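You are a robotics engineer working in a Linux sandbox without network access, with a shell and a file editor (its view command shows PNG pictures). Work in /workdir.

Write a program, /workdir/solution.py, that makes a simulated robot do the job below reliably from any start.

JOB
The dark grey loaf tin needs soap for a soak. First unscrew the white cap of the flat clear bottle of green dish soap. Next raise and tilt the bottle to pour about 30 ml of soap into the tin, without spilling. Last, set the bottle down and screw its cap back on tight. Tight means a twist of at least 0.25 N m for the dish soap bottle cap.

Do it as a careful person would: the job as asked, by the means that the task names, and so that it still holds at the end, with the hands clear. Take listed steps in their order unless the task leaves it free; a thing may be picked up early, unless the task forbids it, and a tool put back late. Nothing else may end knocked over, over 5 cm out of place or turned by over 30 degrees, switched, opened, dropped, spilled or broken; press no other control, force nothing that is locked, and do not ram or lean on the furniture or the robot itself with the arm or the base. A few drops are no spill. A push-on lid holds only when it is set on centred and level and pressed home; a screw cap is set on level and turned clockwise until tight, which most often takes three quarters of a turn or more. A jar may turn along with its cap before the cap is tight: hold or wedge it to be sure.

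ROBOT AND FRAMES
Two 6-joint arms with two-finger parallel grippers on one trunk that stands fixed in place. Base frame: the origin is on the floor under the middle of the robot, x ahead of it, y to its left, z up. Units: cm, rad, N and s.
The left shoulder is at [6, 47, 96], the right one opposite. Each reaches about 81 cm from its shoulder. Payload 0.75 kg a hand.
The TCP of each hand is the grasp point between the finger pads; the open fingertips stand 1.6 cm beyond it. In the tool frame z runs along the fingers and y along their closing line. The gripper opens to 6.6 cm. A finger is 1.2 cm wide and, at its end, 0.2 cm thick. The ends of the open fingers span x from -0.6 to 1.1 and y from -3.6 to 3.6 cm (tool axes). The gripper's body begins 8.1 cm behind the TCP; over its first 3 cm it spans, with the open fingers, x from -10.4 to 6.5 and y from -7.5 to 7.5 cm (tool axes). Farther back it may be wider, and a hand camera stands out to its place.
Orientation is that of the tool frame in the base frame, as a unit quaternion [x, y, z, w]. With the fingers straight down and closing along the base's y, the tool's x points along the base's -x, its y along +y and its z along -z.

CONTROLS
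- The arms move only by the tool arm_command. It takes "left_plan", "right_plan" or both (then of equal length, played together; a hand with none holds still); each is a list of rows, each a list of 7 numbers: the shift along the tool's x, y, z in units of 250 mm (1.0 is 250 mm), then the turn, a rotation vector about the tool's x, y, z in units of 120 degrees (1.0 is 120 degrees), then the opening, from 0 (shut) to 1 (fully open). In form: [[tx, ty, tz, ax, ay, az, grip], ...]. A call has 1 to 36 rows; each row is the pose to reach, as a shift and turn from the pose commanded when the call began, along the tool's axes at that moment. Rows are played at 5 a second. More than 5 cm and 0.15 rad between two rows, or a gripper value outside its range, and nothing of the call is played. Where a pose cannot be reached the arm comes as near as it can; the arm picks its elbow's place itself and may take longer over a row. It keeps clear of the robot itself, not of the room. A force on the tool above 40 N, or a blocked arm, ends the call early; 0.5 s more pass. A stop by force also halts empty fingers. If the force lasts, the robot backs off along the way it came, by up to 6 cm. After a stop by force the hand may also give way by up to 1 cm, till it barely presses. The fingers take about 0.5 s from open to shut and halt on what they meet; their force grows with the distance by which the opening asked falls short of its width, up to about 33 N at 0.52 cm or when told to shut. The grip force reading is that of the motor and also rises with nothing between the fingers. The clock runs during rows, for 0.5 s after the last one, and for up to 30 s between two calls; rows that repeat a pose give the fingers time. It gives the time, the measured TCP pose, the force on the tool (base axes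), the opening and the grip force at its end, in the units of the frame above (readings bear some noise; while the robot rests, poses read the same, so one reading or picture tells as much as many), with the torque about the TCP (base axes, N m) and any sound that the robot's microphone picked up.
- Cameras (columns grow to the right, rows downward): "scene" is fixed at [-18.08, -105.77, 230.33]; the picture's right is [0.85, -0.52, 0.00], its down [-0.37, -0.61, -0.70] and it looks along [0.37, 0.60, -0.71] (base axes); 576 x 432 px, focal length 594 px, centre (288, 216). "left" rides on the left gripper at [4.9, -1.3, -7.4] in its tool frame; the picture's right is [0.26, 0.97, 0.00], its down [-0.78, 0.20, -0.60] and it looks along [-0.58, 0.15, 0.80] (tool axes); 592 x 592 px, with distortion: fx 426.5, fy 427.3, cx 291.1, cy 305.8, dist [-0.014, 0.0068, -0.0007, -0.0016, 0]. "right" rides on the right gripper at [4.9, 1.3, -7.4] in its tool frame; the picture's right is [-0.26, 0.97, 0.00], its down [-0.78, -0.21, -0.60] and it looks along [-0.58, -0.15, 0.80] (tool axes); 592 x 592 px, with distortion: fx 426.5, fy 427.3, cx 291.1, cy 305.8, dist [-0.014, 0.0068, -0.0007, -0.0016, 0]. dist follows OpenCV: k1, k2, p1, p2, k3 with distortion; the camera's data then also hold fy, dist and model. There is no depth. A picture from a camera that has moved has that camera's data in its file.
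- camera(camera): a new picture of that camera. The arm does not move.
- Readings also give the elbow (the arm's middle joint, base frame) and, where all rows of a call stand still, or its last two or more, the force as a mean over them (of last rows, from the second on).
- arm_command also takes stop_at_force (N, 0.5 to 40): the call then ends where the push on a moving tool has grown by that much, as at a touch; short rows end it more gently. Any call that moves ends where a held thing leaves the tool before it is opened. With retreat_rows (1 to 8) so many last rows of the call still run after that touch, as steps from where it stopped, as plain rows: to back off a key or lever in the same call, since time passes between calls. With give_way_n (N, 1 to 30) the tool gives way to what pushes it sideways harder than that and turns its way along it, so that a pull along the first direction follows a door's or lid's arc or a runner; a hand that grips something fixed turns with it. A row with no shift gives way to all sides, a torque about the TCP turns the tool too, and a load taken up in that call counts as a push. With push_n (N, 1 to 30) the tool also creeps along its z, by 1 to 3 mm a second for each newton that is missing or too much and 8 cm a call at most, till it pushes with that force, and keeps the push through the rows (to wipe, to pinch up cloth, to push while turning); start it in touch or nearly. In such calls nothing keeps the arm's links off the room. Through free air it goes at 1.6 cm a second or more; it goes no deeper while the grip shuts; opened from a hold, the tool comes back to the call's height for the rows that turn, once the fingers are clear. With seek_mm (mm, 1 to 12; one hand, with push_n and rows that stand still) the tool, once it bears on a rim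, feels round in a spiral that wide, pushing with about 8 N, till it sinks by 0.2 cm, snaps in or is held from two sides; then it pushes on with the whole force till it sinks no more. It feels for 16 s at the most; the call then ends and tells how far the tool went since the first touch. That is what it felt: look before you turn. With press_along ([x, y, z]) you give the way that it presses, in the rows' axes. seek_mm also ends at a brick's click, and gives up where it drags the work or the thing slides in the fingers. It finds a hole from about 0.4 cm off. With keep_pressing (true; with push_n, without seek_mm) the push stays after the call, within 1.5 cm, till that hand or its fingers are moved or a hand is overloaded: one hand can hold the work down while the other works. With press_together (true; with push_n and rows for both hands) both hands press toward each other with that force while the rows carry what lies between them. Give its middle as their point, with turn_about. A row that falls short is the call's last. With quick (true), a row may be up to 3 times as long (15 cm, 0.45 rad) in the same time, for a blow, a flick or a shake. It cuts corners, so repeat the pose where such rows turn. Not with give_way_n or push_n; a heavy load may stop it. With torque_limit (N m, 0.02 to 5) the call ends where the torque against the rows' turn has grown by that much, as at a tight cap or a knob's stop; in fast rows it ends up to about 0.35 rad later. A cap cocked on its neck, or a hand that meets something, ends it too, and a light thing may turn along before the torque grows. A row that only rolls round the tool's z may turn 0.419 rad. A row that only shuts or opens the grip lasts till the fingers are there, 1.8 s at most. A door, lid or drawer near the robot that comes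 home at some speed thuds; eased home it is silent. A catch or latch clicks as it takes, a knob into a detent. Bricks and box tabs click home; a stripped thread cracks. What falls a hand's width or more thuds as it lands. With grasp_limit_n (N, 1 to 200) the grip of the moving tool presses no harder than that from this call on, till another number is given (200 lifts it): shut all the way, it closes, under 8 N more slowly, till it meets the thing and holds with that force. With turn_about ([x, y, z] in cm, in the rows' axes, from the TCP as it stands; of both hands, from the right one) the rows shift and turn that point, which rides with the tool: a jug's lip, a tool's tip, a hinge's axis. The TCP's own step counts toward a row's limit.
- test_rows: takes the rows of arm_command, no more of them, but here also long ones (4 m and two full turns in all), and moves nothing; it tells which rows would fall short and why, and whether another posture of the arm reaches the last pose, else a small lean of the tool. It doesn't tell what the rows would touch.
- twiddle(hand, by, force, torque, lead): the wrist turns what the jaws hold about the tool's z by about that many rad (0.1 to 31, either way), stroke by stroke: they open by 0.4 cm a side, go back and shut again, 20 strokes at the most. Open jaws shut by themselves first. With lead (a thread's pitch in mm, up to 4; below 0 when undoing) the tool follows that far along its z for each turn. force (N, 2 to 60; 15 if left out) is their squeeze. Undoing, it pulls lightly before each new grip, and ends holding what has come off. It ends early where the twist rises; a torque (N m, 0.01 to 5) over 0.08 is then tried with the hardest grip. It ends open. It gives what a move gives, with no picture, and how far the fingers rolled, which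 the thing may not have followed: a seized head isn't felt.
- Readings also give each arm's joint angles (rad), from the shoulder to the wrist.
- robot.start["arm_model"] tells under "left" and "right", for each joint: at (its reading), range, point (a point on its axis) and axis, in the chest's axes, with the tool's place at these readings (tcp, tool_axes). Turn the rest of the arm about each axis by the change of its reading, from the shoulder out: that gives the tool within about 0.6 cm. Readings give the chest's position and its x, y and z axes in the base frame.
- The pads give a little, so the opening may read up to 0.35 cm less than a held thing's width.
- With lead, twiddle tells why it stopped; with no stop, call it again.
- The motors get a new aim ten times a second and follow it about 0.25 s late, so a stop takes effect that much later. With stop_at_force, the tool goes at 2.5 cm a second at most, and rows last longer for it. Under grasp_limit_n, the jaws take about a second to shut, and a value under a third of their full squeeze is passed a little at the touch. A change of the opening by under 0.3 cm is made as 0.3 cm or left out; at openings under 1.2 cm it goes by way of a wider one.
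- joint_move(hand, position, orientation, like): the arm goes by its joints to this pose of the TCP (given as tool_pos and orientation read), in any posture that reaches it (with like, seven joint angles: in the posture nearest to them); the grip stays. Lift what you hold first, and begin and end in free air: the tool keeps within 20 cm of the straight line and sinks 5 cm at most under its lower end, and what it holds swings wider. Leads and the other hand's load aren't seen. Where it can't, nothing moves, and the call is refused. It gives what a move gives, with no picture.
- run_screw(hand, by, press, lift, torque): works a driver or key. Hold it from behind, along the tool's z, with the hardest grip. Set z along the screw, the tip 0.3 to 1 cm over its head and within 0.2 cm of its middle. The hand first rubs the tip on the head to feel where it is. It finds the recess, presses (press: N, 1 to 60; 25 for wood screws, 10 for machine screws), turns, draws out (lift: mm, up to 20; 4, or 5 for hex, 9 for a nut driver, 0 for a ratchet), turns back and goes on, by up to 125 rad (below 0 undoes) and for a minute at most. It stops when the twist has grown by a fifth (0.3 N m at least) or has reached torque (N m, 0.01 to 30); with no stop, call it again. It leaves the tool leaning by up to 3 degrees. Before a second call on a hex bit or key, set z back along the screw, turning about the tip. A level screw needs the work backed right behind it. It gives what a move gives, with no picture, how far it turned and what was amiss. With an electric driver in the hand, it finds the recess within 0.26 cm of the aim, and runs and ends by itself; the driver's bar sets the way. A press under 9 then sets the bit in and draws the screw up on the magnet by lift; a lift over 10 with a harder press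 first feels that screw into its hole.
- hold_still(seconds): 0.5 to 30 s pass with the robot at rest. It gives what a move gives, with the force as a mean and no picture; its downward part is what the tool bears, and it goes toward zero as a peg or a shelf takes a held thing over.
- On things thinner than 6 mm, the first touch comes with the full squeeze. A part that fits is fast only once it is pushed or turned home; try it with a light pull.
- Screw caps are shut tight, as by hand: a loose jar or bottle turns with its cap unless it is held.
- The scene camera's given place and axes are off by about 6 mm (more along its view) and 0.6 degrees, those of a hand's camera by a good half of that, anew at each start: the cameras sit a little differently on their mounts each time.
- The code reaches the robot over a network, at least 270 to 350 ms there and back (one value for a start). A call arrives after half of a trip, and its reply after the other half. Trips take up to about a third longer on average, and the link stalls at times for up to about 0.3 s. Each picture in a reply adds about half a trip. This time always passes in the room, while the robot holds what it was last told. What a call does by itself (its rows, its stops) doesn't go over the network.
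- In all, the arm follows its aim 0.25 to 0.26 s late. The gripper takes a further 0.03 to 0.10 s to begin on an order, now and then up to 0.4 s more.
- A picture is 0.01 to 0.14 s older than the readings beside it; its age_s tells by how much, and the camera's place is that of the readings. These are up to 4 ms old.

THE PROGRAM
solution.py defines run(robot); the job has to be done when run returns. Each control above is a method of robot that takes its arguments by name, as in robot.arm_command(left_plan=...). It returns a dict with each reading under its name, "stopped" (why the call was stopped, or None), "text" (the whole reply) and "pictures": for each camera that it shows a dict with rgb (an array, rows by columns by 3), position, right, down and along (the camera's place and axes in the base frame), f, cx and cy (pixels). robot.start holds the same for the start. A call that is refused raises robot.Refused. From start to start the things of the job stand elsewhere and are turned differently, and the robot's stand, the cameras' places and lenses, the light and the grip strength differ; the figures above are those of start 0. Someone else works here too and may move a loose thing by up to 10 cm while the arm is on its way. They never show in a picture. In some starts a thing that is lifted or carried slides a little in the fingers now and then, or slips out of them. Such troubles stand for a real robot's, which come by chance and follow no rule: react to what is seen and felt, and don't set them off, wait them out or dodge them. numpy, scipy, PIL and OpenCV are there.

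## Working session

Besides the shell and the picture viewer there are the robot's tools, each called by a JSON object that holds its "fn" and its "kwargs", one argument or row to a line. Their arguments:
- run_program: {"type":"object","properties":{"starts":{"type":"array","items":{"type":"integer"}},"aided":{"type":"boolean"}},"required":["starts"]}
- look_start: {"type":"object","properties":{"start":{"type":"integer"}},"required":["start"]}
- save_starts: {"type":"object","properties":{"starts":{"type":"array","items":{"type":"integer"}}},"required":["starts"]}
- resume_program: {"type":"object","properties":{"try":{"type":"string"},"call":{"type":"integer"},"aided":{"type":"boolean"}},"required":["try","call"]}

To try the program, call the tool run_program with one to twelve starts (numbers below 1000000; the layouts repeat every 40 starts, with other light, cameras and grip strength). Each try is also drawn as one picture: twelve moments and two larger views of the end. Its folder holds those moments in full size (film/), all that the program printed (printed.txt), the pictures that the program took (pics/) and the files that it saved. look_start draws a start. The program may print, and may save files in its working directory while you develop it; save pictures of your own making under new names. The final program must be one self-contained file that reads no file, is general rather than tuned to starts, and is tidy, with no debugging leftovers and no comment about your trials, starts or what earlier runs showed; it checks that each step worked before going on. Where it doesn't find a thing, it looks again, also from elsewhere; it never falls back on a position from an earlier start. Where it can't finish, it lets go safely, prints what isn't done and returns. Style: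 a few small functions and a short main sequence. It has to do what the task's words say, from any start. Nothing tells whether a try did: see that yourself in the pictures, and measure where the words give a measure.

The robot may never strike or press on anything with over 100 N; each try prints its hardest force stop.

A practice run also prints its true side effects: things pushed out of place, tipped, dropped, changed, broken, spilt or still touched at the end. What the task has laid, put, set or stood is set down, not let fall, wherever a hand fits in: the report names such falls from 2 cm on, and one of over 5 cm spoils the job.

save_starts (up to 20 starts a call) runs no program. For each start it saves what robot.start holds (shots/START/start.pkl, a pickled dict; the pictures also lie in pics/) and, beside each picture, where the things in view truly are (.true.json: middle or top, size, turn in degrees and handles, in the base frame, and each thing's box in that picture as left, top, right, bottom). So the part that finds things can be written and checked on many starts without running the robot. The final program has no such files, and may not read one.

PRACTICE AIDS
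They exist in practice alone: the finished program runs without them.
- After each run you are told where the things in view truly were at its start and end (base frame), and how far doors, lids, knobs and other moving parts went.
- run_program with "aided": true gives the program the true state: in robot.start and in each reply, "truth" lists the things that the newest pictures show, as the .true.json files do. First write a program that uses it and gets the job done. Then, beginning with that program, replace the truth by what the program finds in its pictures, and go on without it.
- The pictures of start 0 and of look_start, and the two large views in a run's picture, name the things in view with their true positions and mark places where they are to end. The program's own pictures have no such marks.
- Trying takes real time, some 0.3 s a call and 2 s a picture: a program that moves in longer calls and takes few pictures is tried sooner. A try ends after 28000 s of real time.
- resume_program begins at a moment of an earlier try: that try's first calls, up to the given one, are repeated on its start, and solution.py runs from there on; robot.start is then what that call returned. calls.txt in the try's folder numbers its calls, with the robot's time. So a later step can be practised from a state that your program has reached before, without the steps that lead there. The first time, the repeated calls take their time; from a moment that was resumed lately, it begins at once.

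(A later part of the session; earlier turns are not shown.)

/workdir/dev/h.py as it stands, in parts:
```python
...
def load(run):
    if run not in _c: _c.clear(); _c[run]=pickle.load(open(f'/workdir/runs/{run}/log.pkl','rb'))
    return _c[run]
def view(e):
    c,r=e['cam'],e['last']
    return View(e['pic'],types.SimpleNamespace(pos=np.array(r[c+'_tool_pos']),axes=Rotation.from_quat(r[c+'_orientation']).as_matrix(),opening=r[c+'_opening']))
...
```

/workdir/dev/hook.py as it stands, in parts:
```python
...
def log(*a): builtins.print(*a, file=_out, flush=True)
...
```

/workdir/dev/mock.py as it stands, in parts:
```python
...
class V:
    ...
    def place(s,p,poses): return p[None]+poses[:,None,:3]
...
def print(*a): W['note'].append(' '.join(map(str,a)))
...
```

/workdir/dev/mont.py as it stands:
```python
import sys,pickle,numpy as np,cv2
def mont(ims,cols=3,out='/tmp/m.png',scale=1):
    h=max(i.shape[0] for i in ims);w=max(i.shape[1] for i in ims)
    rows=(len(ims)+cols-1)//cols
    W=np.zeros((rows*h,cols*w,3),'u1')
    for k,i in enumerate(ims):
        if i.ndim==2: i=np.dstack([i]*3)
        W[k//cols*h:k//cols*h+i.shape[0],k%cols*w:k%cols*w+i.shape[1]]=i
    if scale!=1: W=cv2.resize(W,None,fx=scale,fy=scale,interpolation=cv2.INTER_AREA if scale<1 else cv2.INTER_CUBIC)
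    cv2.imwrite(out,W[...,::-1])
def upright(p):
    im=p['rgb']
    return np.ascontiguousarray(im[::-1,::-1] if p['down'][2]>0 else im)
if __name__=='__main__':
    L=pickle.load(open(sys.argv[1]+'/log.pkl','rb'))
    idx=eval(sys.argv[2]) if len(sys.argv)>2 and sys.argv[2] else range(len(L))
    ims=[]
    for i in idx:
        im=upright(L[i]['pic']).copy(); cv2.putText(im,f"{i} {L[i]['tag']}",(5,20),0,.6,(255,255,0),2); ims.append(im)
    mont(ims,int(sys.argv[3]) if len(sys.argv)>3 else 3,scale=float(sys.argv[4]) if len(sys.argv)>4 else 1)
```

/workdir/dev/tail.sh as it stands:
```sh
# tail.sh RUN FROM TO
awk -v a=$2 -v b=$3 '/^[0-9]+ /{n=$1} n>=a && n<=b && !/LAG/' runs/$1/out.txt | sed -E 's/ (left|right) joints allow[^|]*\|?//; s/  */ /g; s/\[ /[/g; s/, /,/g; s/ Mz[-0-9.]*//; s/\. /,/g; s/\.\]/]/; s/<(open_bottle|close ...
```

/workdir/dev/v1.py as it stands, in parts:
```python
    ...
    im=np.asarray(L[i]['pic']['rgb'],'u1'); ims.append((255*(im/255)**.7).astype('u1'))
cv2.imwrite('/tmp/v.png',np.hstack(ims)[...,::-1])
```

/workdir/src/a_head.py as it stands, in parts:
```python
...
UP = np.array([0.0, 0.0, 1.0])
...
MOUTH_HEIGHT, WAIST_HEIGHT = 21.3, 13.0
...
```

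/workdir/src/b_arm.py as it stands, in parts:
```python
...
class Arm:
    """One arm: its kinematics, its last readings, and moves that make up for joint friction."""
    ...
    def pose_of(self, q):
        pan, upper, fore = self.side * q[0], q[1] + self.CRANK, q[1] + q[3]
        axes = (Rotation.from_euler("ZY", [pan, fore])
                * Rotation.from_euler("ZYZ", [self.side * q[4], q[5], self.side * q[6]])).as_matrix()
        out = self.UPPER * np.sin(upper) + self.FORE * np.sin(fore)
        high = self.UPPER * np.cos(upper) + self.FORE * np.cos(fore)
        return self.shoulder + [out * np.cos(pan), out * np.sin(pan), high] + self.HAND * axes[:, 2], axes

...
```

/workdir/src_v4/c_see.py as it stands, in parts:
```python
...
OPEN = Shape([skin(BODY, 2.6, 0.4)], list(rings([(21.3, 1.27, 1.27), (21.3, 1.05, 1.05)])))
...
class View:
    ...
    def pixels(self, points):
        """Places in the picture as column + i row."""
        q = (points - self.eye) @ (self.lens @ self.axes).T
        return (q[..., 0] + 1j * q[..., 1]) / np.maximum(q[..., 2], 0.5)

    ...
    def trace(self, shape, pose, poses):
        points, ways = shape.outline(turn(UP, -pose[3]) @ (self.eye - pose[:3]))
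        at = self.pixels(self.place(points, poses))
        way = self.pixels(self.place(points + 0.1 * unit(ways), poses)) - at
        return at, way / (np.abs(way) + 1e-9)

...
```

```bash
cd /workdir && sh dev/tail.sh 026_start39 96 114 q | cut -c1-230 | sed -E 's/ C\[.*\] y[-0-9]+ t[0-9]+//'; python - <<'E'
import pickle
L=pickle.load(open('/workdir/runs/026_start39/log.pkl','rb'))
for e in L[:19]:
    t=[x for x in e['r']['truth'] if x['name']=='loaf tin'][0]
    print(e['n'],e['tag'][:20],t['centre'],t['yaw'],t.get('box'),end=' | ')
E
```

```text
96 264s l go<make_way<pour [45.02 33.8 120.41] o2.79 q[0.07 0.05 1.14 0.55 1.66 -0.09] F[16,-2,12] B[36.5,18.6,100.7] y-114 t1 
97 265s l go<make_way<pour [45.04 33.83 120.41] o2.79 q[0.07 0.05 1.14 0.55 1.66 -0.1 ] F[14,-1,8] B[36.5,18.6,100.7] y-114 t1 
98 266s r go<raise_bottle<pour [33.67 18.52 104.35] o3.82 q[1.17 0.69 1.29 -0.04 -0.45 -0.01] F[-0,1,-11] B[36.6,18.6,101.2] y-114 t2 
99 267s r go<raise_bottle<pour [33.74 18.37 105.72] o3.82 q[1.17 0.67 1.29 -0.03 -0.44 -0.02] F[0,1,-11] B[36.7,18.5,102.5] y-114 t1 
100 269s r go<carry<raise_bottle<pour [33.93 18.25 112.17] o3.82 q[1.16 0.59 1.2 -0.05 -0.28 -0,] F[0,2,-10] B[36.7,18.4,109.0] y-114 t1 
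101 272s r go<carry<raise_bottle<pour [31.03 14.12 118.3 ] o3.82 q[1.18 0.38 1.13 -0.01 0.3 -0,] F[0,2,-10] B[33.0,13.5,114.9] y-113 t19 
102 279s r go<carry<aim_mouth<pour [50.61 -11.48 114.2 ] o3.84 q[0.85 0.18 1.79 -2.23 0.69 2.35] F[12,14,-3] B[53.4,-13.2,111.7] y-165 t7 
103 282s r go<carry<aim_mouth<pour [52.31 -10.55 114.32] o3.84 q[0.83 0.23 1.71 -2.25 0.65 1.84] F[-9,-8,-2] B[55.4,-13.5,112.1] y-168 t24 
104 284s r go<aim_mouth<pour [54.52 -9.71 108.89] o3.79 q[0.81 0.37 1.69 -2.37 0.73 1.29] F[-10,-9,1] B[57.8,-13.7,108.2] y-172 t65 
105 285s r rest<aim_mouth<pour [54.57 -9.83 108.88] o3.79 q[0.81 0.37 1.69 -2.36 0.73 1.29] F[-2,-1,-2] B[57.8,-13.8,108.1] y-173 t65 
106 287s l go<aim_mouth<pour [44.9 17.42 120.13] o2.79 q[0.5 0.24 0.89 0.38 1.55 0.27] F[-17,11,-16] B[57.9,-13.8,108.1] y-173 t64 
107 288s l rest<aim_mouth<pour [44.9 17.44 120.13] o2.79 q[0.5 0.24 0.89 0.38 1.55 0.27] F[-7,4,-7] B[57.9,-13.8,108.2] y-173 t64 
108 PIC16 left aim_mouth<pour
 FIT TIN 0.75 [54.82 -0.39 89.06 98.54 -0.13 2.35] err[0.62 0.21 -0.94] yaw2
109 291s r roll<pour [54.57 -9.78 108.89] o3.79 q[0.81 0.37 1.69 -2.36 0.73 1.12] F[3,3,-2] B[57.9,-13.9,108.5] y-173 t74 
110 292s r roll<pour [54.56 -9.79 108.89] o3.79 q[0.81 0.37 1.69 -2.36 0.73 1.29] F[5,5,-2] B[57.8,-13.8,108.1] y-173 t65 
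111 PIC17 left pour
 SOAP 0.0 shown0.88
112 294s r roll<pour [54.61 -9.85 108.92] o3.79 q[0.81 0.37 1.69 -2.37 0.73 1.09] F[1,2,-2] B[57.9,-14.0,108.6] y-173 t76 
113 295s r roll<pour [54.64 -9.94 108.87] o3.79 q[0.81 0.37 1.69 -2.36 0.73 1.28] F[3,1,-1] B[57.9,-14.0,108.1] y-173 t65 
114 PIC18 left pour
 SOAP 0.0 shown0.88
3 overview<find_tin<pu [52.0, -0.6, 93.5] 89.0 None | 5 overview<find_bottle [52.0, -0.6, 93.5] 89.0 None | 7 close_in<from_front< [52.0, -0.6, 93.5] 89.0 None | 9 close_in<from_front< [52.0, -0.6, 93.5] 89.0 None | 17 overview<find_tin<ch [52.0, -0.6, 93.5] 89.0 None | 39 close_in<from_above< [52.4, 0.0, 93.5] 90.0 None | 41 close_in<from_above< [52.4, 0.0, 93.5] 90.0 None | 43 from_above<square_up [52.4, 0.0, 93.5] 90.0 None | 56 close_in<from_above< [52.4, 0.0, 93.5] 90.0 None | 58 close_in<from_above< [52.4, 0.0, 93.5] 90.0 None | 60 from_above<square_up [52.4, 0.0, 93.5] 90.0 None | 66 close_in<from_front< [52.4, 0.0, 93.5] 90.0 None | 68 close_in<from_front< [52.4, 0.0, 93.5] 90.0 None | 77 close_in<from_above< [52.4, 0.0, 93.5] 90.0 None | 79 close_in<from_above< [52.4, 0.0, 93.5] 90.0 None | 81 from_above<unscrew<o [52.4, 0.0, 93.5] 90.0 None | 108 aim_mouth<pour [54.2, -0.6, 93.5] 97.0 None | 111 pour [54.2, -0.6, 93.5] 97.0 None | 114 pour [54.2, -0.6, 93.5] 97.0 None | 
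```

```bash
cd /workdir && cat > /tmp/a.py <<'E'
import sys; sys.path.insert(0,'dev')
from h import *
a=Arm.__new__(Arm); a.side=1; a.shoulder=np.array([6,-47.,96])
Q=[np.insert(q,2,0) for q in ([1.16,.59,1.2,-.05,-.28,0],[1.18,.38,1.13,-.01,.3,0],[.85,.18,1.79,-2.23,.69,2.35],[.83,.23,1.71,-2.25,.65,1.84],[.81,.37,1.69,-2.37,.73,1.29])]
pts=np.array([[13,y,z] for y in(-2,2) for z in(-3.7,3.7)]+[[6.5,y,-10] for y in (-7.5,7.5)]+[[-10.4,y,-10] for y in (-7.5,7.5)])
for q0,q1 in zip(Q,Q[1:]):
  for s in np.linspace(0,1,6):
    p,R=a.pose_of(q0+s*(q1-q0)); w=pts@R.T+p; print(p, 'bottle',w[w[:4,2].argmin()],'hand',w[4+w[4:,2].argmin()],'tilt',np.degrees(np.arccos(-R[2,0])).round())
  print()
E
python /tmp/a.py; cat runs/026_start39/printed.txt | tail -20
```

```text
[ 34.04  18.06 112.3 ] bottle [31.66 15.91 99.02] hand [ 23.72  12.01 104.85] tilt 4.0
[ 33.68  17.6  113.65] bottle [ 30.9   14.76 100.57] hand [ 23.13  11.2  106.84] tilt 2.0
[ 33.22  16.96 114.97] bottle [ 32.92  20.25 101.71] hand [ 22.46  10.24 108.82] tilt 4.0
[ 32.65  16.14 116.26] bottle [ 31.94  18.74 102.86] hand [ 21.72   9.12 110.8 ] tilt 7.0
[ 31.97  15.16 117.52] bottle [ 30.86  17.05 104.03] hand [ 20.89   7.86 112.77] tilt 10.0
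[ 31.19  14.   118.75] bottle [ 29.67  15.19 105.22] hand [ 20.     6.44 114.72] tilt 14.0

[ 31.19  14.   118.75] bottle [ 29.67  15.19 105.22] hand [ 20.     6.44 114.72] tilt 14.0
[ 37.1    8.96 114.16] bottle [ 34.96   8.99 100.67] hand [ 24.23   3.85 111.57] tilt 21.0
[ 42.64   2.8  111.58] bottle [40.61  2.8  98.06] hand [ 28.89   1.05 109.01] tilt 23.0
[ 47.04  -3.37 111.14] bottle [46.28 -2.6  97.52] hand [ 33.53  -1.95 107.38] tilt 18.0
[ 49.77  -8.4  112.3 ] bottle [51.18 -6.4  98.86] hand [ 37.26  -4.87 106.87] tilt 8.0
[ 50.56 -11.5  113.98] bottle [ 48.32 -14.   100.74] hand [ 43.79 -21.48 106.71] tilt 4.0

[ 50.56 -11.5  113.98] bottle [ 48.32 -14.   100.74] hand [ 43.79 -21.48 106.71] tilt 4.0
[ 50.89 -11.27 114.07] bottle [ 47.83 -11.25 100.75] hand [ 39.61  -7.71 106.42] tilt 6.0
[ 51.22 -11.05 114.15] bottle [ 48.61 -12.31 100.79] hand [ 40.22  -8.23 105.81] tilt 11.0
[ 51.55 -10.84 114.23] bottle [ 49.4  -13.37 100.97] hand [ 40.86  -8.81 105.27] tilt 17.0
[ 51.87 -10.62 114.3 ] bottle [ 50.17 -14.41 101.29] hand [ 41.51  -9.45 104.83] tilt 22.0
[ 52.2  -10.42 114.38] bottle [ 50.94 -15.44 101.73] hand [ 42.19 -10.14 104.47] tilt 28.0

[ 52.2  -10.42 114.38] bottle [ 50.94 -15.44 101.73] hand [ 42.19 -10.14 104.47] tilt 28.0
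[ 52.69 -10.24 113.35] bottle [ 51.93 -16.87 101.43] hand [ 43.15 -11.16 103.03] tilt 36.0
[ 53.16 -10.07 112.32] bottle [ 52.83 -18.2  101.35] hand [ 44.08 -12.25 101.77] tilt 44.0
[ 53.61  -9.9  111.28] bottle [ 53.65 -19.4  101.46] hand [ 44.98 -13.37 100.7 ] tilt 52.0
[ 54.04  -9.74 110.22] bottle [ 54.38 -20.45 101.75] hand [ 45.84 -14.49  99.8 ] tilt 60.0
[ 54.44  -9.58 109.16] bottle [ 55.01 -21.32 102.18] hand [ 46.65 -15.6   99.08] tilt 68.0

About 29 ml of 30 ml are in the tin; the cap is tight.
```

```bash
cd /workdir && cat dev/mock.py; cat dev/ed.py; sh dev/tail.sh 026_start16 195 300 q 250 | grep -E "FIT|NOTE|PIC|go<|STOP|stopped|approach" | sed -E 's/F\[[^]]*\]//' | head -50
```

```text
import json,types,sys,pickle
for f in ('a_head','b_arm','c_see','d_job'): exec(open(f'/workdir/src/{f}.py').read())
np.set_printoptions(precision=1,suppress=True,linewidth=170)
W={}
LO=np.array([-3.05,-1.5,-9,-.1,-3.05,-1.83,-3.05]); HI=np.array([3.05,1.22,9,2.9,3.05,2.2,3.05])
def stage():
    f=sys._getframe(2); n=[]
    while f and f.f_code.co_name not in('run','<module>'): n.append(f.f_code.co_name); f=f.f_back
    return '<'.join(x for x in n if x not in('go','drive','send','glide'))
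def worst(key,v,sign=1):
    if key not in W['w'] or sign*v<sign*W['w'][key][0]: W['w'][key]=(v,stage())
def body(arm):
    P=[[x,y,z] for x in(-10.4,0,6.5) for y in(-7.5,0,7.5) for z in(-8.1,-11,-16)]+[[0,y,z] for y in(-3.6,3.6) for z in(1.6,-3)]
    return np.array(P)@arm.axes.T+arm.pos
def send(self,poses,**o):
    for p,r in poses:
        old=self.joints; q=self.joints_for(p,r)
        alt=q.copy(); alt[4]+=np.pi; alt[6]+=np.pi; alt[5]*=-1
        for c in(q,alt): c[[4,6]]=old[[4,6]]+wrap(c[[4,6]]-old[[4,6]],2*np.pi)
        q=min((q,alt),key=lambda c:np.abs(c-old).sum())
        self.joints=q; self.pos,self.axes=self.pose_of(q)
        worst('lim',float(np.minimum(q-LO,HI-q)[[0,1,4,5,6]].min()))
        J=W['job']; L,R=J.left,J.right
        if J.cap=='off':
            up=-R.axes[:,0]; B=R.pos+np.linspace(-13,8.3,12)[:,None]*up
            worst('Lbottle',float(np.linalg.norm(body(L)[:,None]-B,axis=2).min()) if 'aim_mouth' in stage() or self is R else 99)
            if self is R and 'roll<pour' not in stage():
                t=np.degrees(np.arccos(min(up[2],1))); over=tin_gap(B[-1],W['tin'])<-1
                if not over: worst('tilt',float(t),-1)
                worst('tiltmax',float(t),-1)
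                worst('Btin',float(max(tin_gap(B[0],W['tin'])-4,B[0,2]-97-2.5*np.sin(np.radians(t)))))
        if self is R and J.cap=='off': worst('LRpour',float(np.linalg.norm(body(L)[:,None]-body(R),axis=2).min()))
        worst('LR',float(np.linalg.norm(body(L)[:,None]-body(R),axis=2).min()))
        b=body(self)[:27]; worst('handtin',float(np.maximum(tin_gap(b,W['tin']),b[:,2]-97).min()))
        if J.cap=='tight' and ('tin' in stage() or 'overview' in stage()) and 'choose' not in stage():
            b=body(self); worst('handB',float(np.maximum(np.linalg.norm(b[:,:2]-W['b'][:2],axis=1)-4,b[:,2]-111.7).min()))
        if sys.argv[3:] and J.cap=='off' and self is R and 'roll<pour' not in stage(): builtins.print(stage()[:12],self.pos,B[0],round(t),np.round(q[[0,1,3,4,5,6]],2)*10,L.pos)
    self.aim=poses[-1]
Arm.send=send
_init=Arm.__init__
def init(s,*a): _init(s,*a); s.lag*=0
Arm.__init__=init
def fingers(s,g):
    s.grip=g; st=stage(); s.opening=6.6 if g else 3.9 if 'waist' in st else .5 if 'drag' in st else 2.9; return s.opening
Arm.fingers=fingers
Arm.lower=lambda s,p,a:s.drive(s.joints_for(p,a))
class V:
    def __init__(s,arm): s.pivot=arm.pos; s.arm=arm
    def find(s,shape,g,*a,**k):
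        if shape is TIN:
            if 'aim' in stage(): worst('sight',float(np.degrees(np.arcsin(unit(s.arm.pos+s.arm.axes@LEFT_CAMERA-W['tin'][:3])[2]))))
            return W['tin'].copy(),.9
        return np.r_[g,0,0],.9
    def match(s,*a): return np.ones((2,1))
    def place(s,p,poses): return p[None]+poses[:,None,:3]
Arm.look=lambda s:V(s)
def find_tin(left): overview(left,-35,38); return W['tin'].copy(),W['edge']
def search_bottle(view,m,r):
    b=W['b'].copy()
    if view.arm.name=='right': b[:2]+=W['err']
    return b
floor_colour=lambda *a:0
def puddle(*a):
    W['n']+=1; return 30*(W['n']>12)
_drag=Job.drag_tin
def drag(s,shift):
    W['tin'][:3]+=shift; _drag(s,shift); W['note'].append(f'drag{np.linalg.norm(shift):.0f}')
Job.drag_tin=drag
_fetch=Job.fetch
def fetch(s): _fetch(s); W['b']=np.r_[s.spot,s.heading,0,0]
Job.fetch=fetch
Job.right_height=lambda s:100
Job.over_neck=lambda s,a:s.seat
def seat(s):
    left=s.left; axes=s.upright@turn(UP,-160); left.go(s.seat+6.5*UP-3*ahead(left.facing(s.seat)),axes,within=2); left.go(s.seat+3*UP,axes,.3); s.cap='loose'; left.go(s.seat,axes)
Job.seat_cap=seat; Job.tighten=lambda s:True
_ji=Job.__init__
def ji(s,r): _ji(s,r); W['job']=s
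Job.__init__=ji
def print(*a): W['note'].append(' '.join(map(str,a)))
import builtins
rng=np.random.default_rng(int(sys.argv[1])); jit=float(sys.argv[2]); ALL={}
for n in (map(int,sys.argv[3:]) if sys.argv[3:] else range(40)):
    T={t['name']:t for t in json.load(open(f'/workdir/shots/{n}/pics/000_scene.true.json'))['things']}
    st=pickle.load(open(f'/workdir/shots/{n}/start.pkl','rb'))
    P=lambda t:np.r_[t['centre'][:2],90,t['yaw'],0,0]
    W.update(tin=P(T['loaf tin']),b=P(T['dish soap bottle']),w={},n=0,note=[],err=rng.uniform(-2,2,2)*(jit>0))
    W['edge']=T['dish brush']['centre'][0]-7 if 'dish brush' in T else 30
    W['tin'][:2]+=rng.uniform(-jit,jit,2)
    run(types.SimpleNamespace(start=st,Refused=KeyError,hold_still=lambda **k:0))
    for k,(v,s) in W['w'].items(): ALL.setdefault(k,[]).append((round(v,2),n,s))
    J=W['job']
    if len(W['note'])>1 or 'About 30' not in W['note'][-1]: builtins.print(n,W['edge'],W['tin'][:2],J.spot,[x[:70] for x in W['note']])
for k,l in ALL.items(): builtins.print(k,sorted(l,reverse='tilt' in k)[:3])
def edit(f, pairs):
    f='/workdir/'+f; s=open(f).read()
    for a,b in pairs:
        if isinstance(a,tuple):
            i=s.index(a[0]); j=s.index(a[1],i); s=s[:i]+b+s[j:]
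        else:
            assert s.count(a)==1,(f,a,s.count(a)); s=s.replace(a,b)
    open(f,'w').write(s)
196 453s r go<set_down [37.42 19.3 102.71] o6.6 q[1.13 0.79 1.15 0.07 -0.41 -0.2 ]  B[39.1,18.4,100.7] y63 t0 C[48.9,34.7,121.2] y-136 t32 
199 464s l go<seat_cap [38.33 23.28 118.02] o2.86 q[0.62 0.31 0.72 0.04 2.14 2.72]  B[39.3,18.3,100.7] y63 t1 C[38.1,22.0,117.4] y15 t4 
200 466s l go<seat_cap [38.02 23,118.05] o2.86 q[0.63 0.32 0.71 0.02 2.15 2.8 ]  B[39.3,18.3,100.7] y63 t1 C[37.7,21.8,117.4] y19 t3 
201 467s l go<over_neck<seat_cap [37.68 23.18 114.78] o2.86 q[0.64 0.29 0.89 0.02 2.08 2.8 ]  B[39.3,18.3,100.7] y63 t1 C[37.4,21.9,114.2] y19 t1 
202 PIC38 left over_neck<seat_cap
 FIT CAP 0.80 [38.02 22.94 94.12 0,1.29 5.13] err[0.62 1.04 0.72] yaw-19
 FIT OPEN 0.36 [40.6 19.67 89.81 69.94 0.29 -3.42] err[1.3 1.37 -0.19] yaw7
 NOTE over_neck seat=[40.09 21.22 111.46] (array([40.42,19.94,110.67]),np.float64(0.8022513597483083))
203 470s l go<seat_cap [40.52 20.18 114.3 ] o2.86 q[0.65 0.48 0.59 0.02 2.16 2.82]  B[39.3,18.3,100.7] y63 t1 C[40.1,19.0,113.5] y19 t1 
204 472s l go<seat_cap [40.41 20.08 113.55] o2.86 q[0.66 0.47 0.64 0.02 2.14 2.82]  B[39.3,18.3,100.7] y63 t1 C[40.0,18.8,112.9] y19 t1 
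205 473s l go<seat_cap [40.48 20,113.21] o2.86 q[0.66 0.47 0.65 0.02 2.13 2.82]  B[39.3,18.3,100.7] y63 t1 C[40.1,18.7,112.5] y19 t1 
206 474s l go<seat_cap [40.65 19.86 113.28] o2.86 q[0.66 0.49 0.61 0.02 2.15 2.82]  B[39.3,18.3,100.7] y63 t1 C[40.2,18.7,112.5] y19 t1 
207 476s l go<seat_cap [40.67 19.99 113.18] o2.86 q[0.65 0.48 0.63 0.02 2.14 2.82]  B[39.3,18.3,100.7] y63 t1 C[40.3,18.8,112.5] y19 t1 
216 504s l go<seat_cap [40.65 20.34 112.89] o2.86 q[0.65 0.42 0.74 0.02 2.06 2.81]  B[39.4,18.2,100.7] y63 t0 C[40.3,19.1,112.2] y19 t1 
217 506s l go<seat_cap [41.16 19.86 112.93] o2.86 q[0.65 0.46 0.68 0.01 2.07 2.81]  B[39.7,18.1,100.7] y63 t1 C[40.8,18.6,112.3] y19 t1 
218 507s l go<seat_cap [41.24 19.81 112.92] o2.86 q[0.65 0.46 0.67 0.01 2.08 2.81]  B[39.7,18.0,100.7] y63 t1 C[40.9,18.6,112.3] y19 t0 
219 509s l go<seat_cap [41.34 19.76 112.93] o2.86 q[0.65 0.48 0.65 0.01 2.09 2.81]  B[39.8,18.0,100.7] y62 t2 C[41.0,18.5,112.3] y19 t1 
220 511s l go<over_neck<seat_cap [37.49 23.08 113.42] o2.86 q[0.64 0.25 0.99 0.02 2,2.81]  B[39.0,18.3,100.8] y64 t5 C[37.2,21.8,112.9] y19 t3 
221 512s l go<over_neck<seat_cap [38.36 23.05 112.34] o2.86 q[0.63 0.34 0.9 0.02 2.09 2.79]  B[39.0,18.3,100.8] y64 t5 C[38.0,21.9,111.2] y19 t7 
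222 514s l go<over_neck<seat_cap [37.5 23.12 114.5 ] o2.86 q[0.64 0.29 0.9 0.02 2.08 2.79]  B[39.1,18.3,100.8] y64 t5 C[37.2,21.9,113.6] y18 t3 
223 PIC39 left over_neck<seat_cap
 FIT CAP 0.77 [37.83 22.86 93.63 0,2.94 5.31] err[0.73 1.06 0.83] yaw-18
 FIT OPEN 0.42 [39.25 20.55 89.87 65.9 0.02 3.96] err[0.15 2.25 -0.23] yaw2
 NOTE over_neck seat=[40.09 21.22 111.46] (array([38.66,20.83,110.68]),np.float64(0.5799892730707625))
224 516s l go<seat_cap [38.6 21.15 113.59] o2.86 q[0.66 0.37 0.81 0.02 2.09 2.82]  B[39.1,18.3,100.8] y64 t5 C[38.3,19.9,112.6] y19 t3 
225 518s l go<seat_cap [38.81 20.91 113.47] o2.86 q[0.67 0.38 0.79 0.02 2.09 2.82]  B[39.1,18.3,100.8] y64 t4 C[38.4,19.6,112.5] y19 t3 
226 519s l go<seat_cap [38.86 20.86 113.45] o2.86 q[0.66 0.38 0.79 0.02 2.09 2.82]  B[39.2,18.2,100.8] y64 t4 C[38.5,19.6,112.5] y19 t3 
227 520s l go<seat_cap [38.92 20.86 113.46] o2.86 q[0.66 0.39 0.78 0.02 2.09 2.82]  B[39.2,18.2,100.8] y64 t4 C[38.6,19.6,112.5] y19 t3 
228 522s l go<seat_cap [38.6 21.08 113.32] o2.86 q[0.66 0.35 0.84 0.02 2.05 2.82]  B[39.1,18.3,100.8] y64 t4 C[38.3,19.8,112.4] y19 t2 
229 523s l go<seat_cap [38.6 21.16 113.38] o2.86 q[0.66 0.35 0.84 0.02 2.06 2.82]  B[39.1,18.3,100.8] y64 t4 C[38.3,19.9,112.4] y19 t2 
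230 524s l go<seat_cap [38.56 21.22 113.43] o2.86 q[0.66 0.35 0.84 0.02 2.06 2.82]  B[39.1,18.3,100.8] y64 t4 C[38.2,19.9,112.4] y19 t2 
231 525s l go<seat_cap [38.65 21.16 113.39] o2.86 q[0.66 0.36 0.83 0.02 2.07 2.82]  B[39.1,18.3,100.8] y64 t4 C[38.3,19.9,112.4] y19 t2 
238 546s l bear_down<stir<seat_cap [38.95 20.88 113.52] o2.86 q[0.67 0.45 0.68 0,2.19 2.81]  B[39.3,18.2,100.7] y65 t2 C[38.5,19.6,112.4] y18 t6 left hand out of reach,approached as far as the arm can: row 2 (row 2: joint 5 at its end (1 
240 548s l bear_down<stir<seat_cap [38.63 21.13 113.49] o2.86 q[0.68 0.43 0.71 -0.02 2.18 2.8 ]  B[39.2,18.3,100.8] y65 t3 C[38.2,19.9,112.4] y18 t6 left hand out of reach,approached as far as the arm can: row 1 (row 1: joint 5 at its end
242 551s l go<seat_cap [38.89 20.79 114.22] o2.86 q[0.66 0.4 0.73 0.03 2.12 2.82]  B[39.4,18.2,100.7] y65 t2 C[38.5,19.5,113.3] y19 t2 
243 552s l go<over_neck<seat_cap [37.69 22.99 115.07] o2.86 q[0.64 0.3 0.86 0.03 2.09 2.8 ]  B[39.4,18.2,100.7] y65 t2 C[37.4,21.7,114.2] y19 t2 
244 PIC40 left over_neck<seat_cap
 FIT CAP 0.77 [38.03 22.75 94.13 0,3.05 3.75] err[0.63 1.05 0.83] yaw-19
 FIT OPEN 0.30 [40.87 19.69 89.89 77.95 0.05 -1.84] err[1.47 1.49 -0.11] yaw13
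 NOTE over_neck seat=[40.09 21.22 111.46] (array([40.63,19.95,110.96]),np.float64(0.5267219304150899))
245 555s l go<seat_cap [40.77 19.86 114.41] o2.86 q[0.65 0.5 0.56 0.03 2.16 2.81]  B[39.4,18.2,100.7] y65 t2 C[40.4,18.6,113.4] y19 t1 
246 556s l go<seat_cap [40.6 20.05 114.35] o2.86 q[0.65 0.49 0.57 0.03 2.17 2.81]  B[39.4,18.2,100.7] y65 t2 C[40.2,18.8,113.4] y19 t0 
247 558s l go<seat_cap [40.6 19.94 114.77] o2.86 q[0.65 0.48 0.57 0.04 2.15 2.81]  B[39.4,18.2,100.7] y65 t2 C[40.2,18.7,113.9] y19 t1 
248 559s l go<seat_cap [40.63 19.9 113.54] o2.86 q[0.65 0.5 0.59 0.03 2.16 2.81]  B[39.4,18.2,100.7] y65 t2 C[40.2,18.7,112.5] y19 t2 
249 560s l go<seat_cap [40.63 19.93 113.51] o2.86 q[0.65 0.5 0.59 0.03 2.17 2.81]  B[39.4,18.2,100.7] y65 t2 C[40.2,18.7,112.5] y19 t2 
250 562s l go<seat_cap [40.58 19.95 113.53] o2.86 q[0.65 0.5 0.6 0.03 2.16 2.81]  B[39.4,18.2,100.7] y65 t2 C[40.2,18.7,112.6] y19 t2 
251 563s l go<seat_cap [40.62 19.93 113.61] o2.86 q[0.65 0.5 0.59 0.03 2.16 2.81]  B[39.4,18.2,100.7] y65 t2 C[40.2,18.7,112.6] y19 t2 
260 591s l go<seat_cap [40.44 20.06 113.28] o2.86 q[0.65 0.41 0.75 0.03 2.04 2.81]  B[39.5,18.1,100.7] y65 t1 C[40.1,18.8,112.4] y18 t2 
261 592s l go<seat_cap [41.25 19.55 113.19] o2.86 q[0.65 0.46 0.67 0.03 2.06 2.81]  B[39.7,18.0,100.7] y65 t1 C[40.9,18.3,112.3] y19 t2 
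262 594s l go<seat_cap [41.22 19.48 113.12] o2.86 q[0.65 0.46 0.68 0.03 2.06 2.81]  B[39.7,18.0,100.7] y65 t1 C[40.9,18.2,112.3] y19 t0 
```

```bash
cd /workdir && grep -n "unscrew" -A1 runs/026_start16/out.txt | sed -E 's/ +/ /g; s/F\[[^]]*\]//; s/<open_bottle//' | cut -c1-210 | head -34; cat > dev/v2.py <<'E'
import sys; sys.path.insert(0,'dev')
from h import *
ims=[]
for a in sys.argv[1:]:
    run,idx=a.split(':'); L=load(run)
    for i in (map(int,idx.split(',')) if idx else [i for i,e in enumerate(L) if 'over_neck' in e['tag']]):
        e=L[i]; v=view(e); nm,p,f,_,_=e['fits'][-1]
        im=(255*(v.rgb/255)**.7).astype('u1'); at,_=v.trace(OPEN,p,p[None]); c=v.pixels(v.place(np.array([MOUTH_HEIGHT*UP]),p[None]))[0,0]
        k=1.5; M=np.array([[k,0,190-k*c.real],[0,k,190-k*c.imag]]); im=cv2.warpAffine(im,M,(380,380),flags=cv2.INTER_CUBIC)
        for q in (at[0]-c)*k+190+190j: cv2.circle(im,(int(q.real),int(q.imag)),1,(255,0,255),-1)
        cv2.putText(im,f'{run[4:]} {i} {f:.2f}',(4,16),0,.5,(255,255,0),1); ims.append(im)
while len(ims)%4: ims.append(0*ims[0])
cv2.imwrite('/tmp/v.png',np.vstack([np.hstack(ims[i:i+4]) for i in range(0,len(ims),4)])[...,::-1])
E
python dev/v2.py 026_start16: 026_start35: 026_start31: 026_start4: 026_start39:
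```

```text
122:95 260s l go<close_in<from_above<unscrew [ 33.35 26.48 118.39] o6.6 q[ 0.65 0.03 1.11 -0.01 2. 0. ]  Mz-0.03 B[39.7, 20.0, 100.7] y62 t1 C[39.9, 19.9, 110.8] y62 t1 
123:96 PIC16 left close_in<from_above<unscrew
124- FIT BOTTLE 0.53 [39.42 21.97 90.59 60.2 1.51 4.27] err[-0.48 2.07 0.59] yaw-2
125:97 266s l go<close_in<from_above<unscrew [ 39.57 22.08 114.77] o6.6 q[ 0.64 0.29 0.89 -0.01 1.97 -0.01]  Mz0.02 B[39.7, 20.0, 100.7] y62 t1 C[39.9, 19.9, 110.8] y62 t1 
126:98 PIC17 left close_in<from_above<unscrew
127- FIT BOTTLE 0.49 [39.71 21.44 90.7 64.44 2.3 5.25] err[-0.19 1.54 0.7 ] yaw2
--
129:99 288s l go<from_above<unscrew [ 40. 21.47 114.82] o6.6 q[ 0.65 0.32 0.83 -0.01 1.99 -2.78]  Mz-0.01 B[39.7, 19.9, 100.7] y62 t1 C[39.9, 19.9, 110.8] y62 t1 
130:100 PIC18 left from_above<unscrew
131- FIT BOTTLE 0.51 [40.62 21.16 90.76 63.98 2.76 6.33] err[0.72 1.26 0.76] yaw2
132:101 290s l go<grip_cap<unscrew [ 40.12 21.32 115.01] o6.6 q[ 0.64 0.43 0.64 0.02 2.15 -2.79]  Mz0.03 B[39.7, 19.9, 100.7] y62 t1 C[39.9, 19.9, 110.8] y62 t1 
133:102 292s l go<grip_cap<unscrew [ 40.71 21.29 110.34] o6.6 q[ 0.63 0.4 0.87 0.02 2. -2.79]  Mz0.06 B[39.8, 19.9, 100.7] y62 t1 C[39.9, 19.9, 110.8] y62 t1 
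134:103 294s l go<grip_cap<unscrew [ 40.21 21.56 111.34] o6.6 q[ 0.63 0.36 0.9 0.01 1.99 -2.79]  Mz-0.03 B[39.8, 19.9, 100.7] y62 t1 C[39.9, 19.9, 110.8] y62 t1 
135:104 295s l go<grip_cap<unscrew [ 40.14 21.45 111.4 ] o6.6 q[ 0.63 0.36 0.89 0.02 1.99 -2.79]  Mz0.04 B[39.8, 19.9, 100.7] y62 t1 C[39.9, 19.9, 110.8] y62 t1 
136:105 297s l go<grip_cap<unscrew [ 40.23 21.43 111.29] o6.6 q[ 0.63 0.37 0.89 0.02 2. -2.79]  Mz0.02 B[39.8, 19.9, 100.7] y62 t1 C[39.9, 19.9, 110.8] y62 t1 
137- LAG l 0.94 0.3 0.6 -0.3 2.0 -0.2 0.5 -0.3 0.2
138:106 298s l rest<grip_cap<unscrew [ 40.29 21.59 111.42] o6.6 q[ 0.63 0.37 0.88 0.02 2. -2.79]  Mz-0.05 B[39.8, 19.9, 100.7] y62 t1 C[39.9, 19.9, 110.8] y62 t1 
139:107 300s l fingers<grip_cap<unscrew [ 40.09 21.22 111.46] o2.88 q[ 0.64 0.37 0.88 0.02 2. -2.79]  Mz-0.01 B[39.7, 20.0, 100.7] y62 t1 C[39.7, 20.0, 110.8] y62 t0 
140:108 301s r right_height<unscrew [ 37.39 20.46 104.27] o3.89 q[ 1.14 0.81 1.07 0.02 -0.37 -0.16]  Mz-0.06 B[39.7, 20.0, 100.7] y62 t1 C[39.8, 20.0, 110.8] y62 t0 
141:109 304s l roll<unscrew [ 40.01 21.24 111.63] o2.86 q[0.64 0.37 0.88 0.02 2. 0.12]  Mz0.03 B[39.6, 20.0, 100.7] y62 t0 C[39.7, 20.0, 111.0] y-132 t0 
142:110 307s l roll<unscrew [ 40.04 21.28 111.74] o2.86 q[0.64 0.37 0.87 0.02 2.01 2.8 ]  Mz-0.02 B[39.6, 20.0, 100.7] y62 t0 C[39.8, 20.0, 111.1] y19 t0 
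143:111 310s l go<unscrew [ 40.26 21.26 114.36] o2.86 q[0.64 0.45 0.65 0.01 2.16 2.8 ]  Mz-0.06 B[39.7, 20.0, 100.7] y62 t1 C[39.9, 20.0, 113.6] y19 t1 
144:112 311s l fingers<unscrew [ 40.25 21.26 114.39] o2.86 q[0.64 0.45 0.64 0.01 2.16 2.8 ]  Mz-0.04 B[39.7, 20.0, 100.7] y62 t1 C[39.9, 20.0, 113.6] y19 t1 
145:113 312s r right_height<unscrew [ 37.43 20.45 104.26] o3.89 q[ 1.14 0.81 1.07 0.02 -0.37 -0.15]  Mz0.03 B[39.7, 20.0, 100.7] y62 t1 C[39.9, 20.0, 113.6] y19 t1 
146:114 314s l go<unscrew [ 40.29 21.26 116.29] o2.86 q[ 0.64 0.44 0.58 -0. 2.17 2.8 ]  Mz-0.08 B[39.7, 20.0, 100.7] y62 t1 C[39.9, 20.0, 115.7] y19 t3 
147-115 322s l go<make_way<pour [ 48.74 34.98 121.02] o2.86 q[ 0.14 0.14 0.96 0.29 1.65 -0.26]  Mz-0.02 B[39.7, 20.0, 100.7] y62 t1 C[48.7, 34.5, 121.3] y-131 t32 
```

View /tmp/v.png

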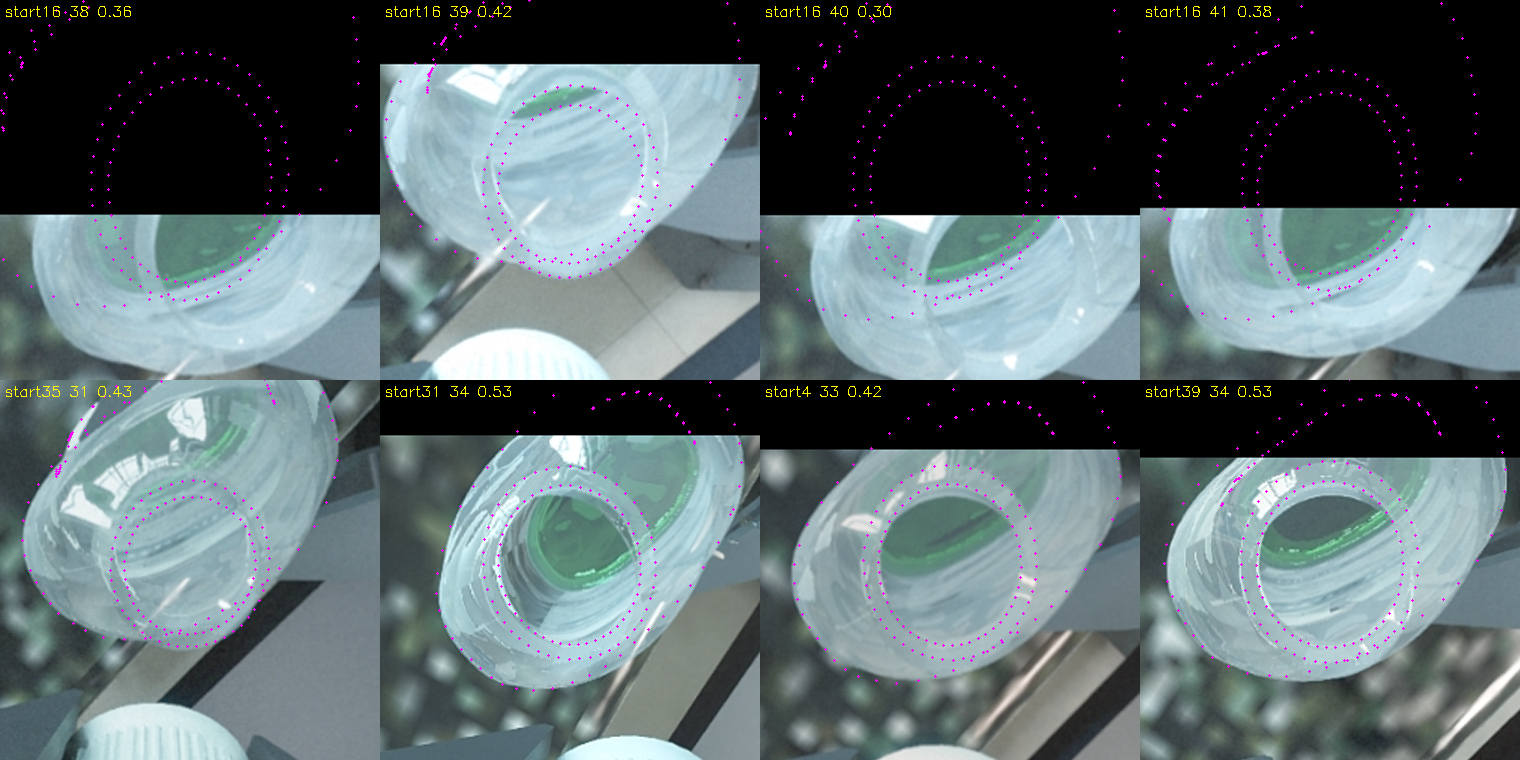

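```bash
cd /workdir && grep -E "bear_down" runs/026_start16/out.txt | head -9 | sed -E 's/ +/ /g; s/B\[.*C\[/C[/' | cut -c1-330; grep -h "joint_move" runs/026_start16/calls.txt | head -3;  sed -n 205,218p runs/026_start16/calls.txt | cut -c1-250; cat dev/e14.py
```

```text
208 479s l bear_down<seat_cap<close_bottle [ 40.55 20.04 113.15] o2.86 q[0.65 0.47 0.66 0.02 2.12 2.82] F[ 17. -15. 13.] Mz-0.01 C[40.2, 18.8, 112.5] y19 t1 
209 482s l bear_down<stir<seat_cap<close_bottle [ 40.46 20.11 113.13] o2.86 q[0.65 0.45 0.69 0.02 2.09 2.82] F[ 7. -4. 4.] Mz0.03 C[40.1, 18.8, 112.5] y19 t1 
210 486s l bear_down<stir<seat_cap<close_bottle [ 40.32 20.28 113.13] o2.86 q[0.65 0.43 0.71 0.02 2.09 2.81] F[12. -9. 16.] Mz-0.01 C[40.0, 19.0, 112.5] y19 t1 
211 489s l bear_down<stir<seat_cap<close_bottle [ 40.45 20.69 113.13] o2.86 q[0.65 0.42 0.73 0.01 2.08 2.81] F[ 17. -10. 20.] Mz-0.03 C[40.1, 19.4, 112.5] y19 t1 
212 492s l bear_down<stir<seat_cap<close_bottle [ 40.17 20.41 113.41] o2.86 q[0.65 0.42 0.73 0.02 2.08 2.81] F[ 4. -2. 8.] Mz0.0 C[39.9, 19.2, 112.7] y19 t1 
213 495s l bear_down<stir<seat_cap<close_bottle [ 40.51 20.87 112.87] o2.86 q[0.65 0.4 0.78 0.01 2.05 2.81] F[15. -8. 19.] Mz0.03 C[40.2, 19.6, 112.2] y19 t1 
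214 499s l bear_down<stir<seat_cap<close_bottle [ 40.08 20.51 112.93] o2.86 q[0.65 0.4 0.78 0.02 2.05 2.81] F[-0. -1. 4.] Mz-0.01 C[39.8, 19.3, 112.3] y19 t1 
215 502s l bear_down<stir<seat_cap<close_bottle [ 40.29 20.75 112.89] o2.86 q[0.65 0.39 0.79 0.01 2.04 2.81] F[11. -6. 18.] Mz-0.02 C[40.0, 19.5, 112.3] y19 t2 
232 529s l bear_down<seat_cap<close_bottle [ 38.99 20.93 113.47] o2.86 q[0.66 0.41 0.75 0.02 2.12 2.82] F[-14. 13. 2.] Mz0.01 C[38.6, 19.7, 112.4] y19 t4 
239 547.2 s joint_move
241 549.3 s joint_move
205 473.1 s arm_command
206 474.4 s arm_command
207 475.6 s arm_command
208 478.9 s arm_command
209 482.2 s arm_command
210 485.5 s arm_command
211 488.7 s arm_command
212 492.0 s arm_command
213 495.4 s arm_command
214 498.6 s arm_command
215 501.9 s arm_command
216 503.7 s arm_command
217 505.7 s arm_command
218 507.4 s arm_command
def sync(arm, pos, axes):
    arm.read(arm.robot.joint_move(hand=arm.name, position=list(map(float, pos)), orientation=list(map(float, Rotation.from_matrix(axes).as_quat())), like=list(map(float, arm.joints)))); arm.aim = (np.array(pos), axes)
def run(robot):
    left, right = Arm(robot, 'left'), Arm(robot, 'right'); right.grip = left.grip = 0
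    sync(right, right.pos + 1.0 * UP, right.axes)
    h = right.facing(right.pos)
    right.go(right.pos + [-10, -14, 1], turn(UP, -4) @ right.axes, 1, step=2)
    right.roll(-np.radians(90), rate=0.05)
    for k in range(2): robot.hold_still(seconds=15)
    left.look()
    right.roll(np.radians(90), rate=0.1)
```

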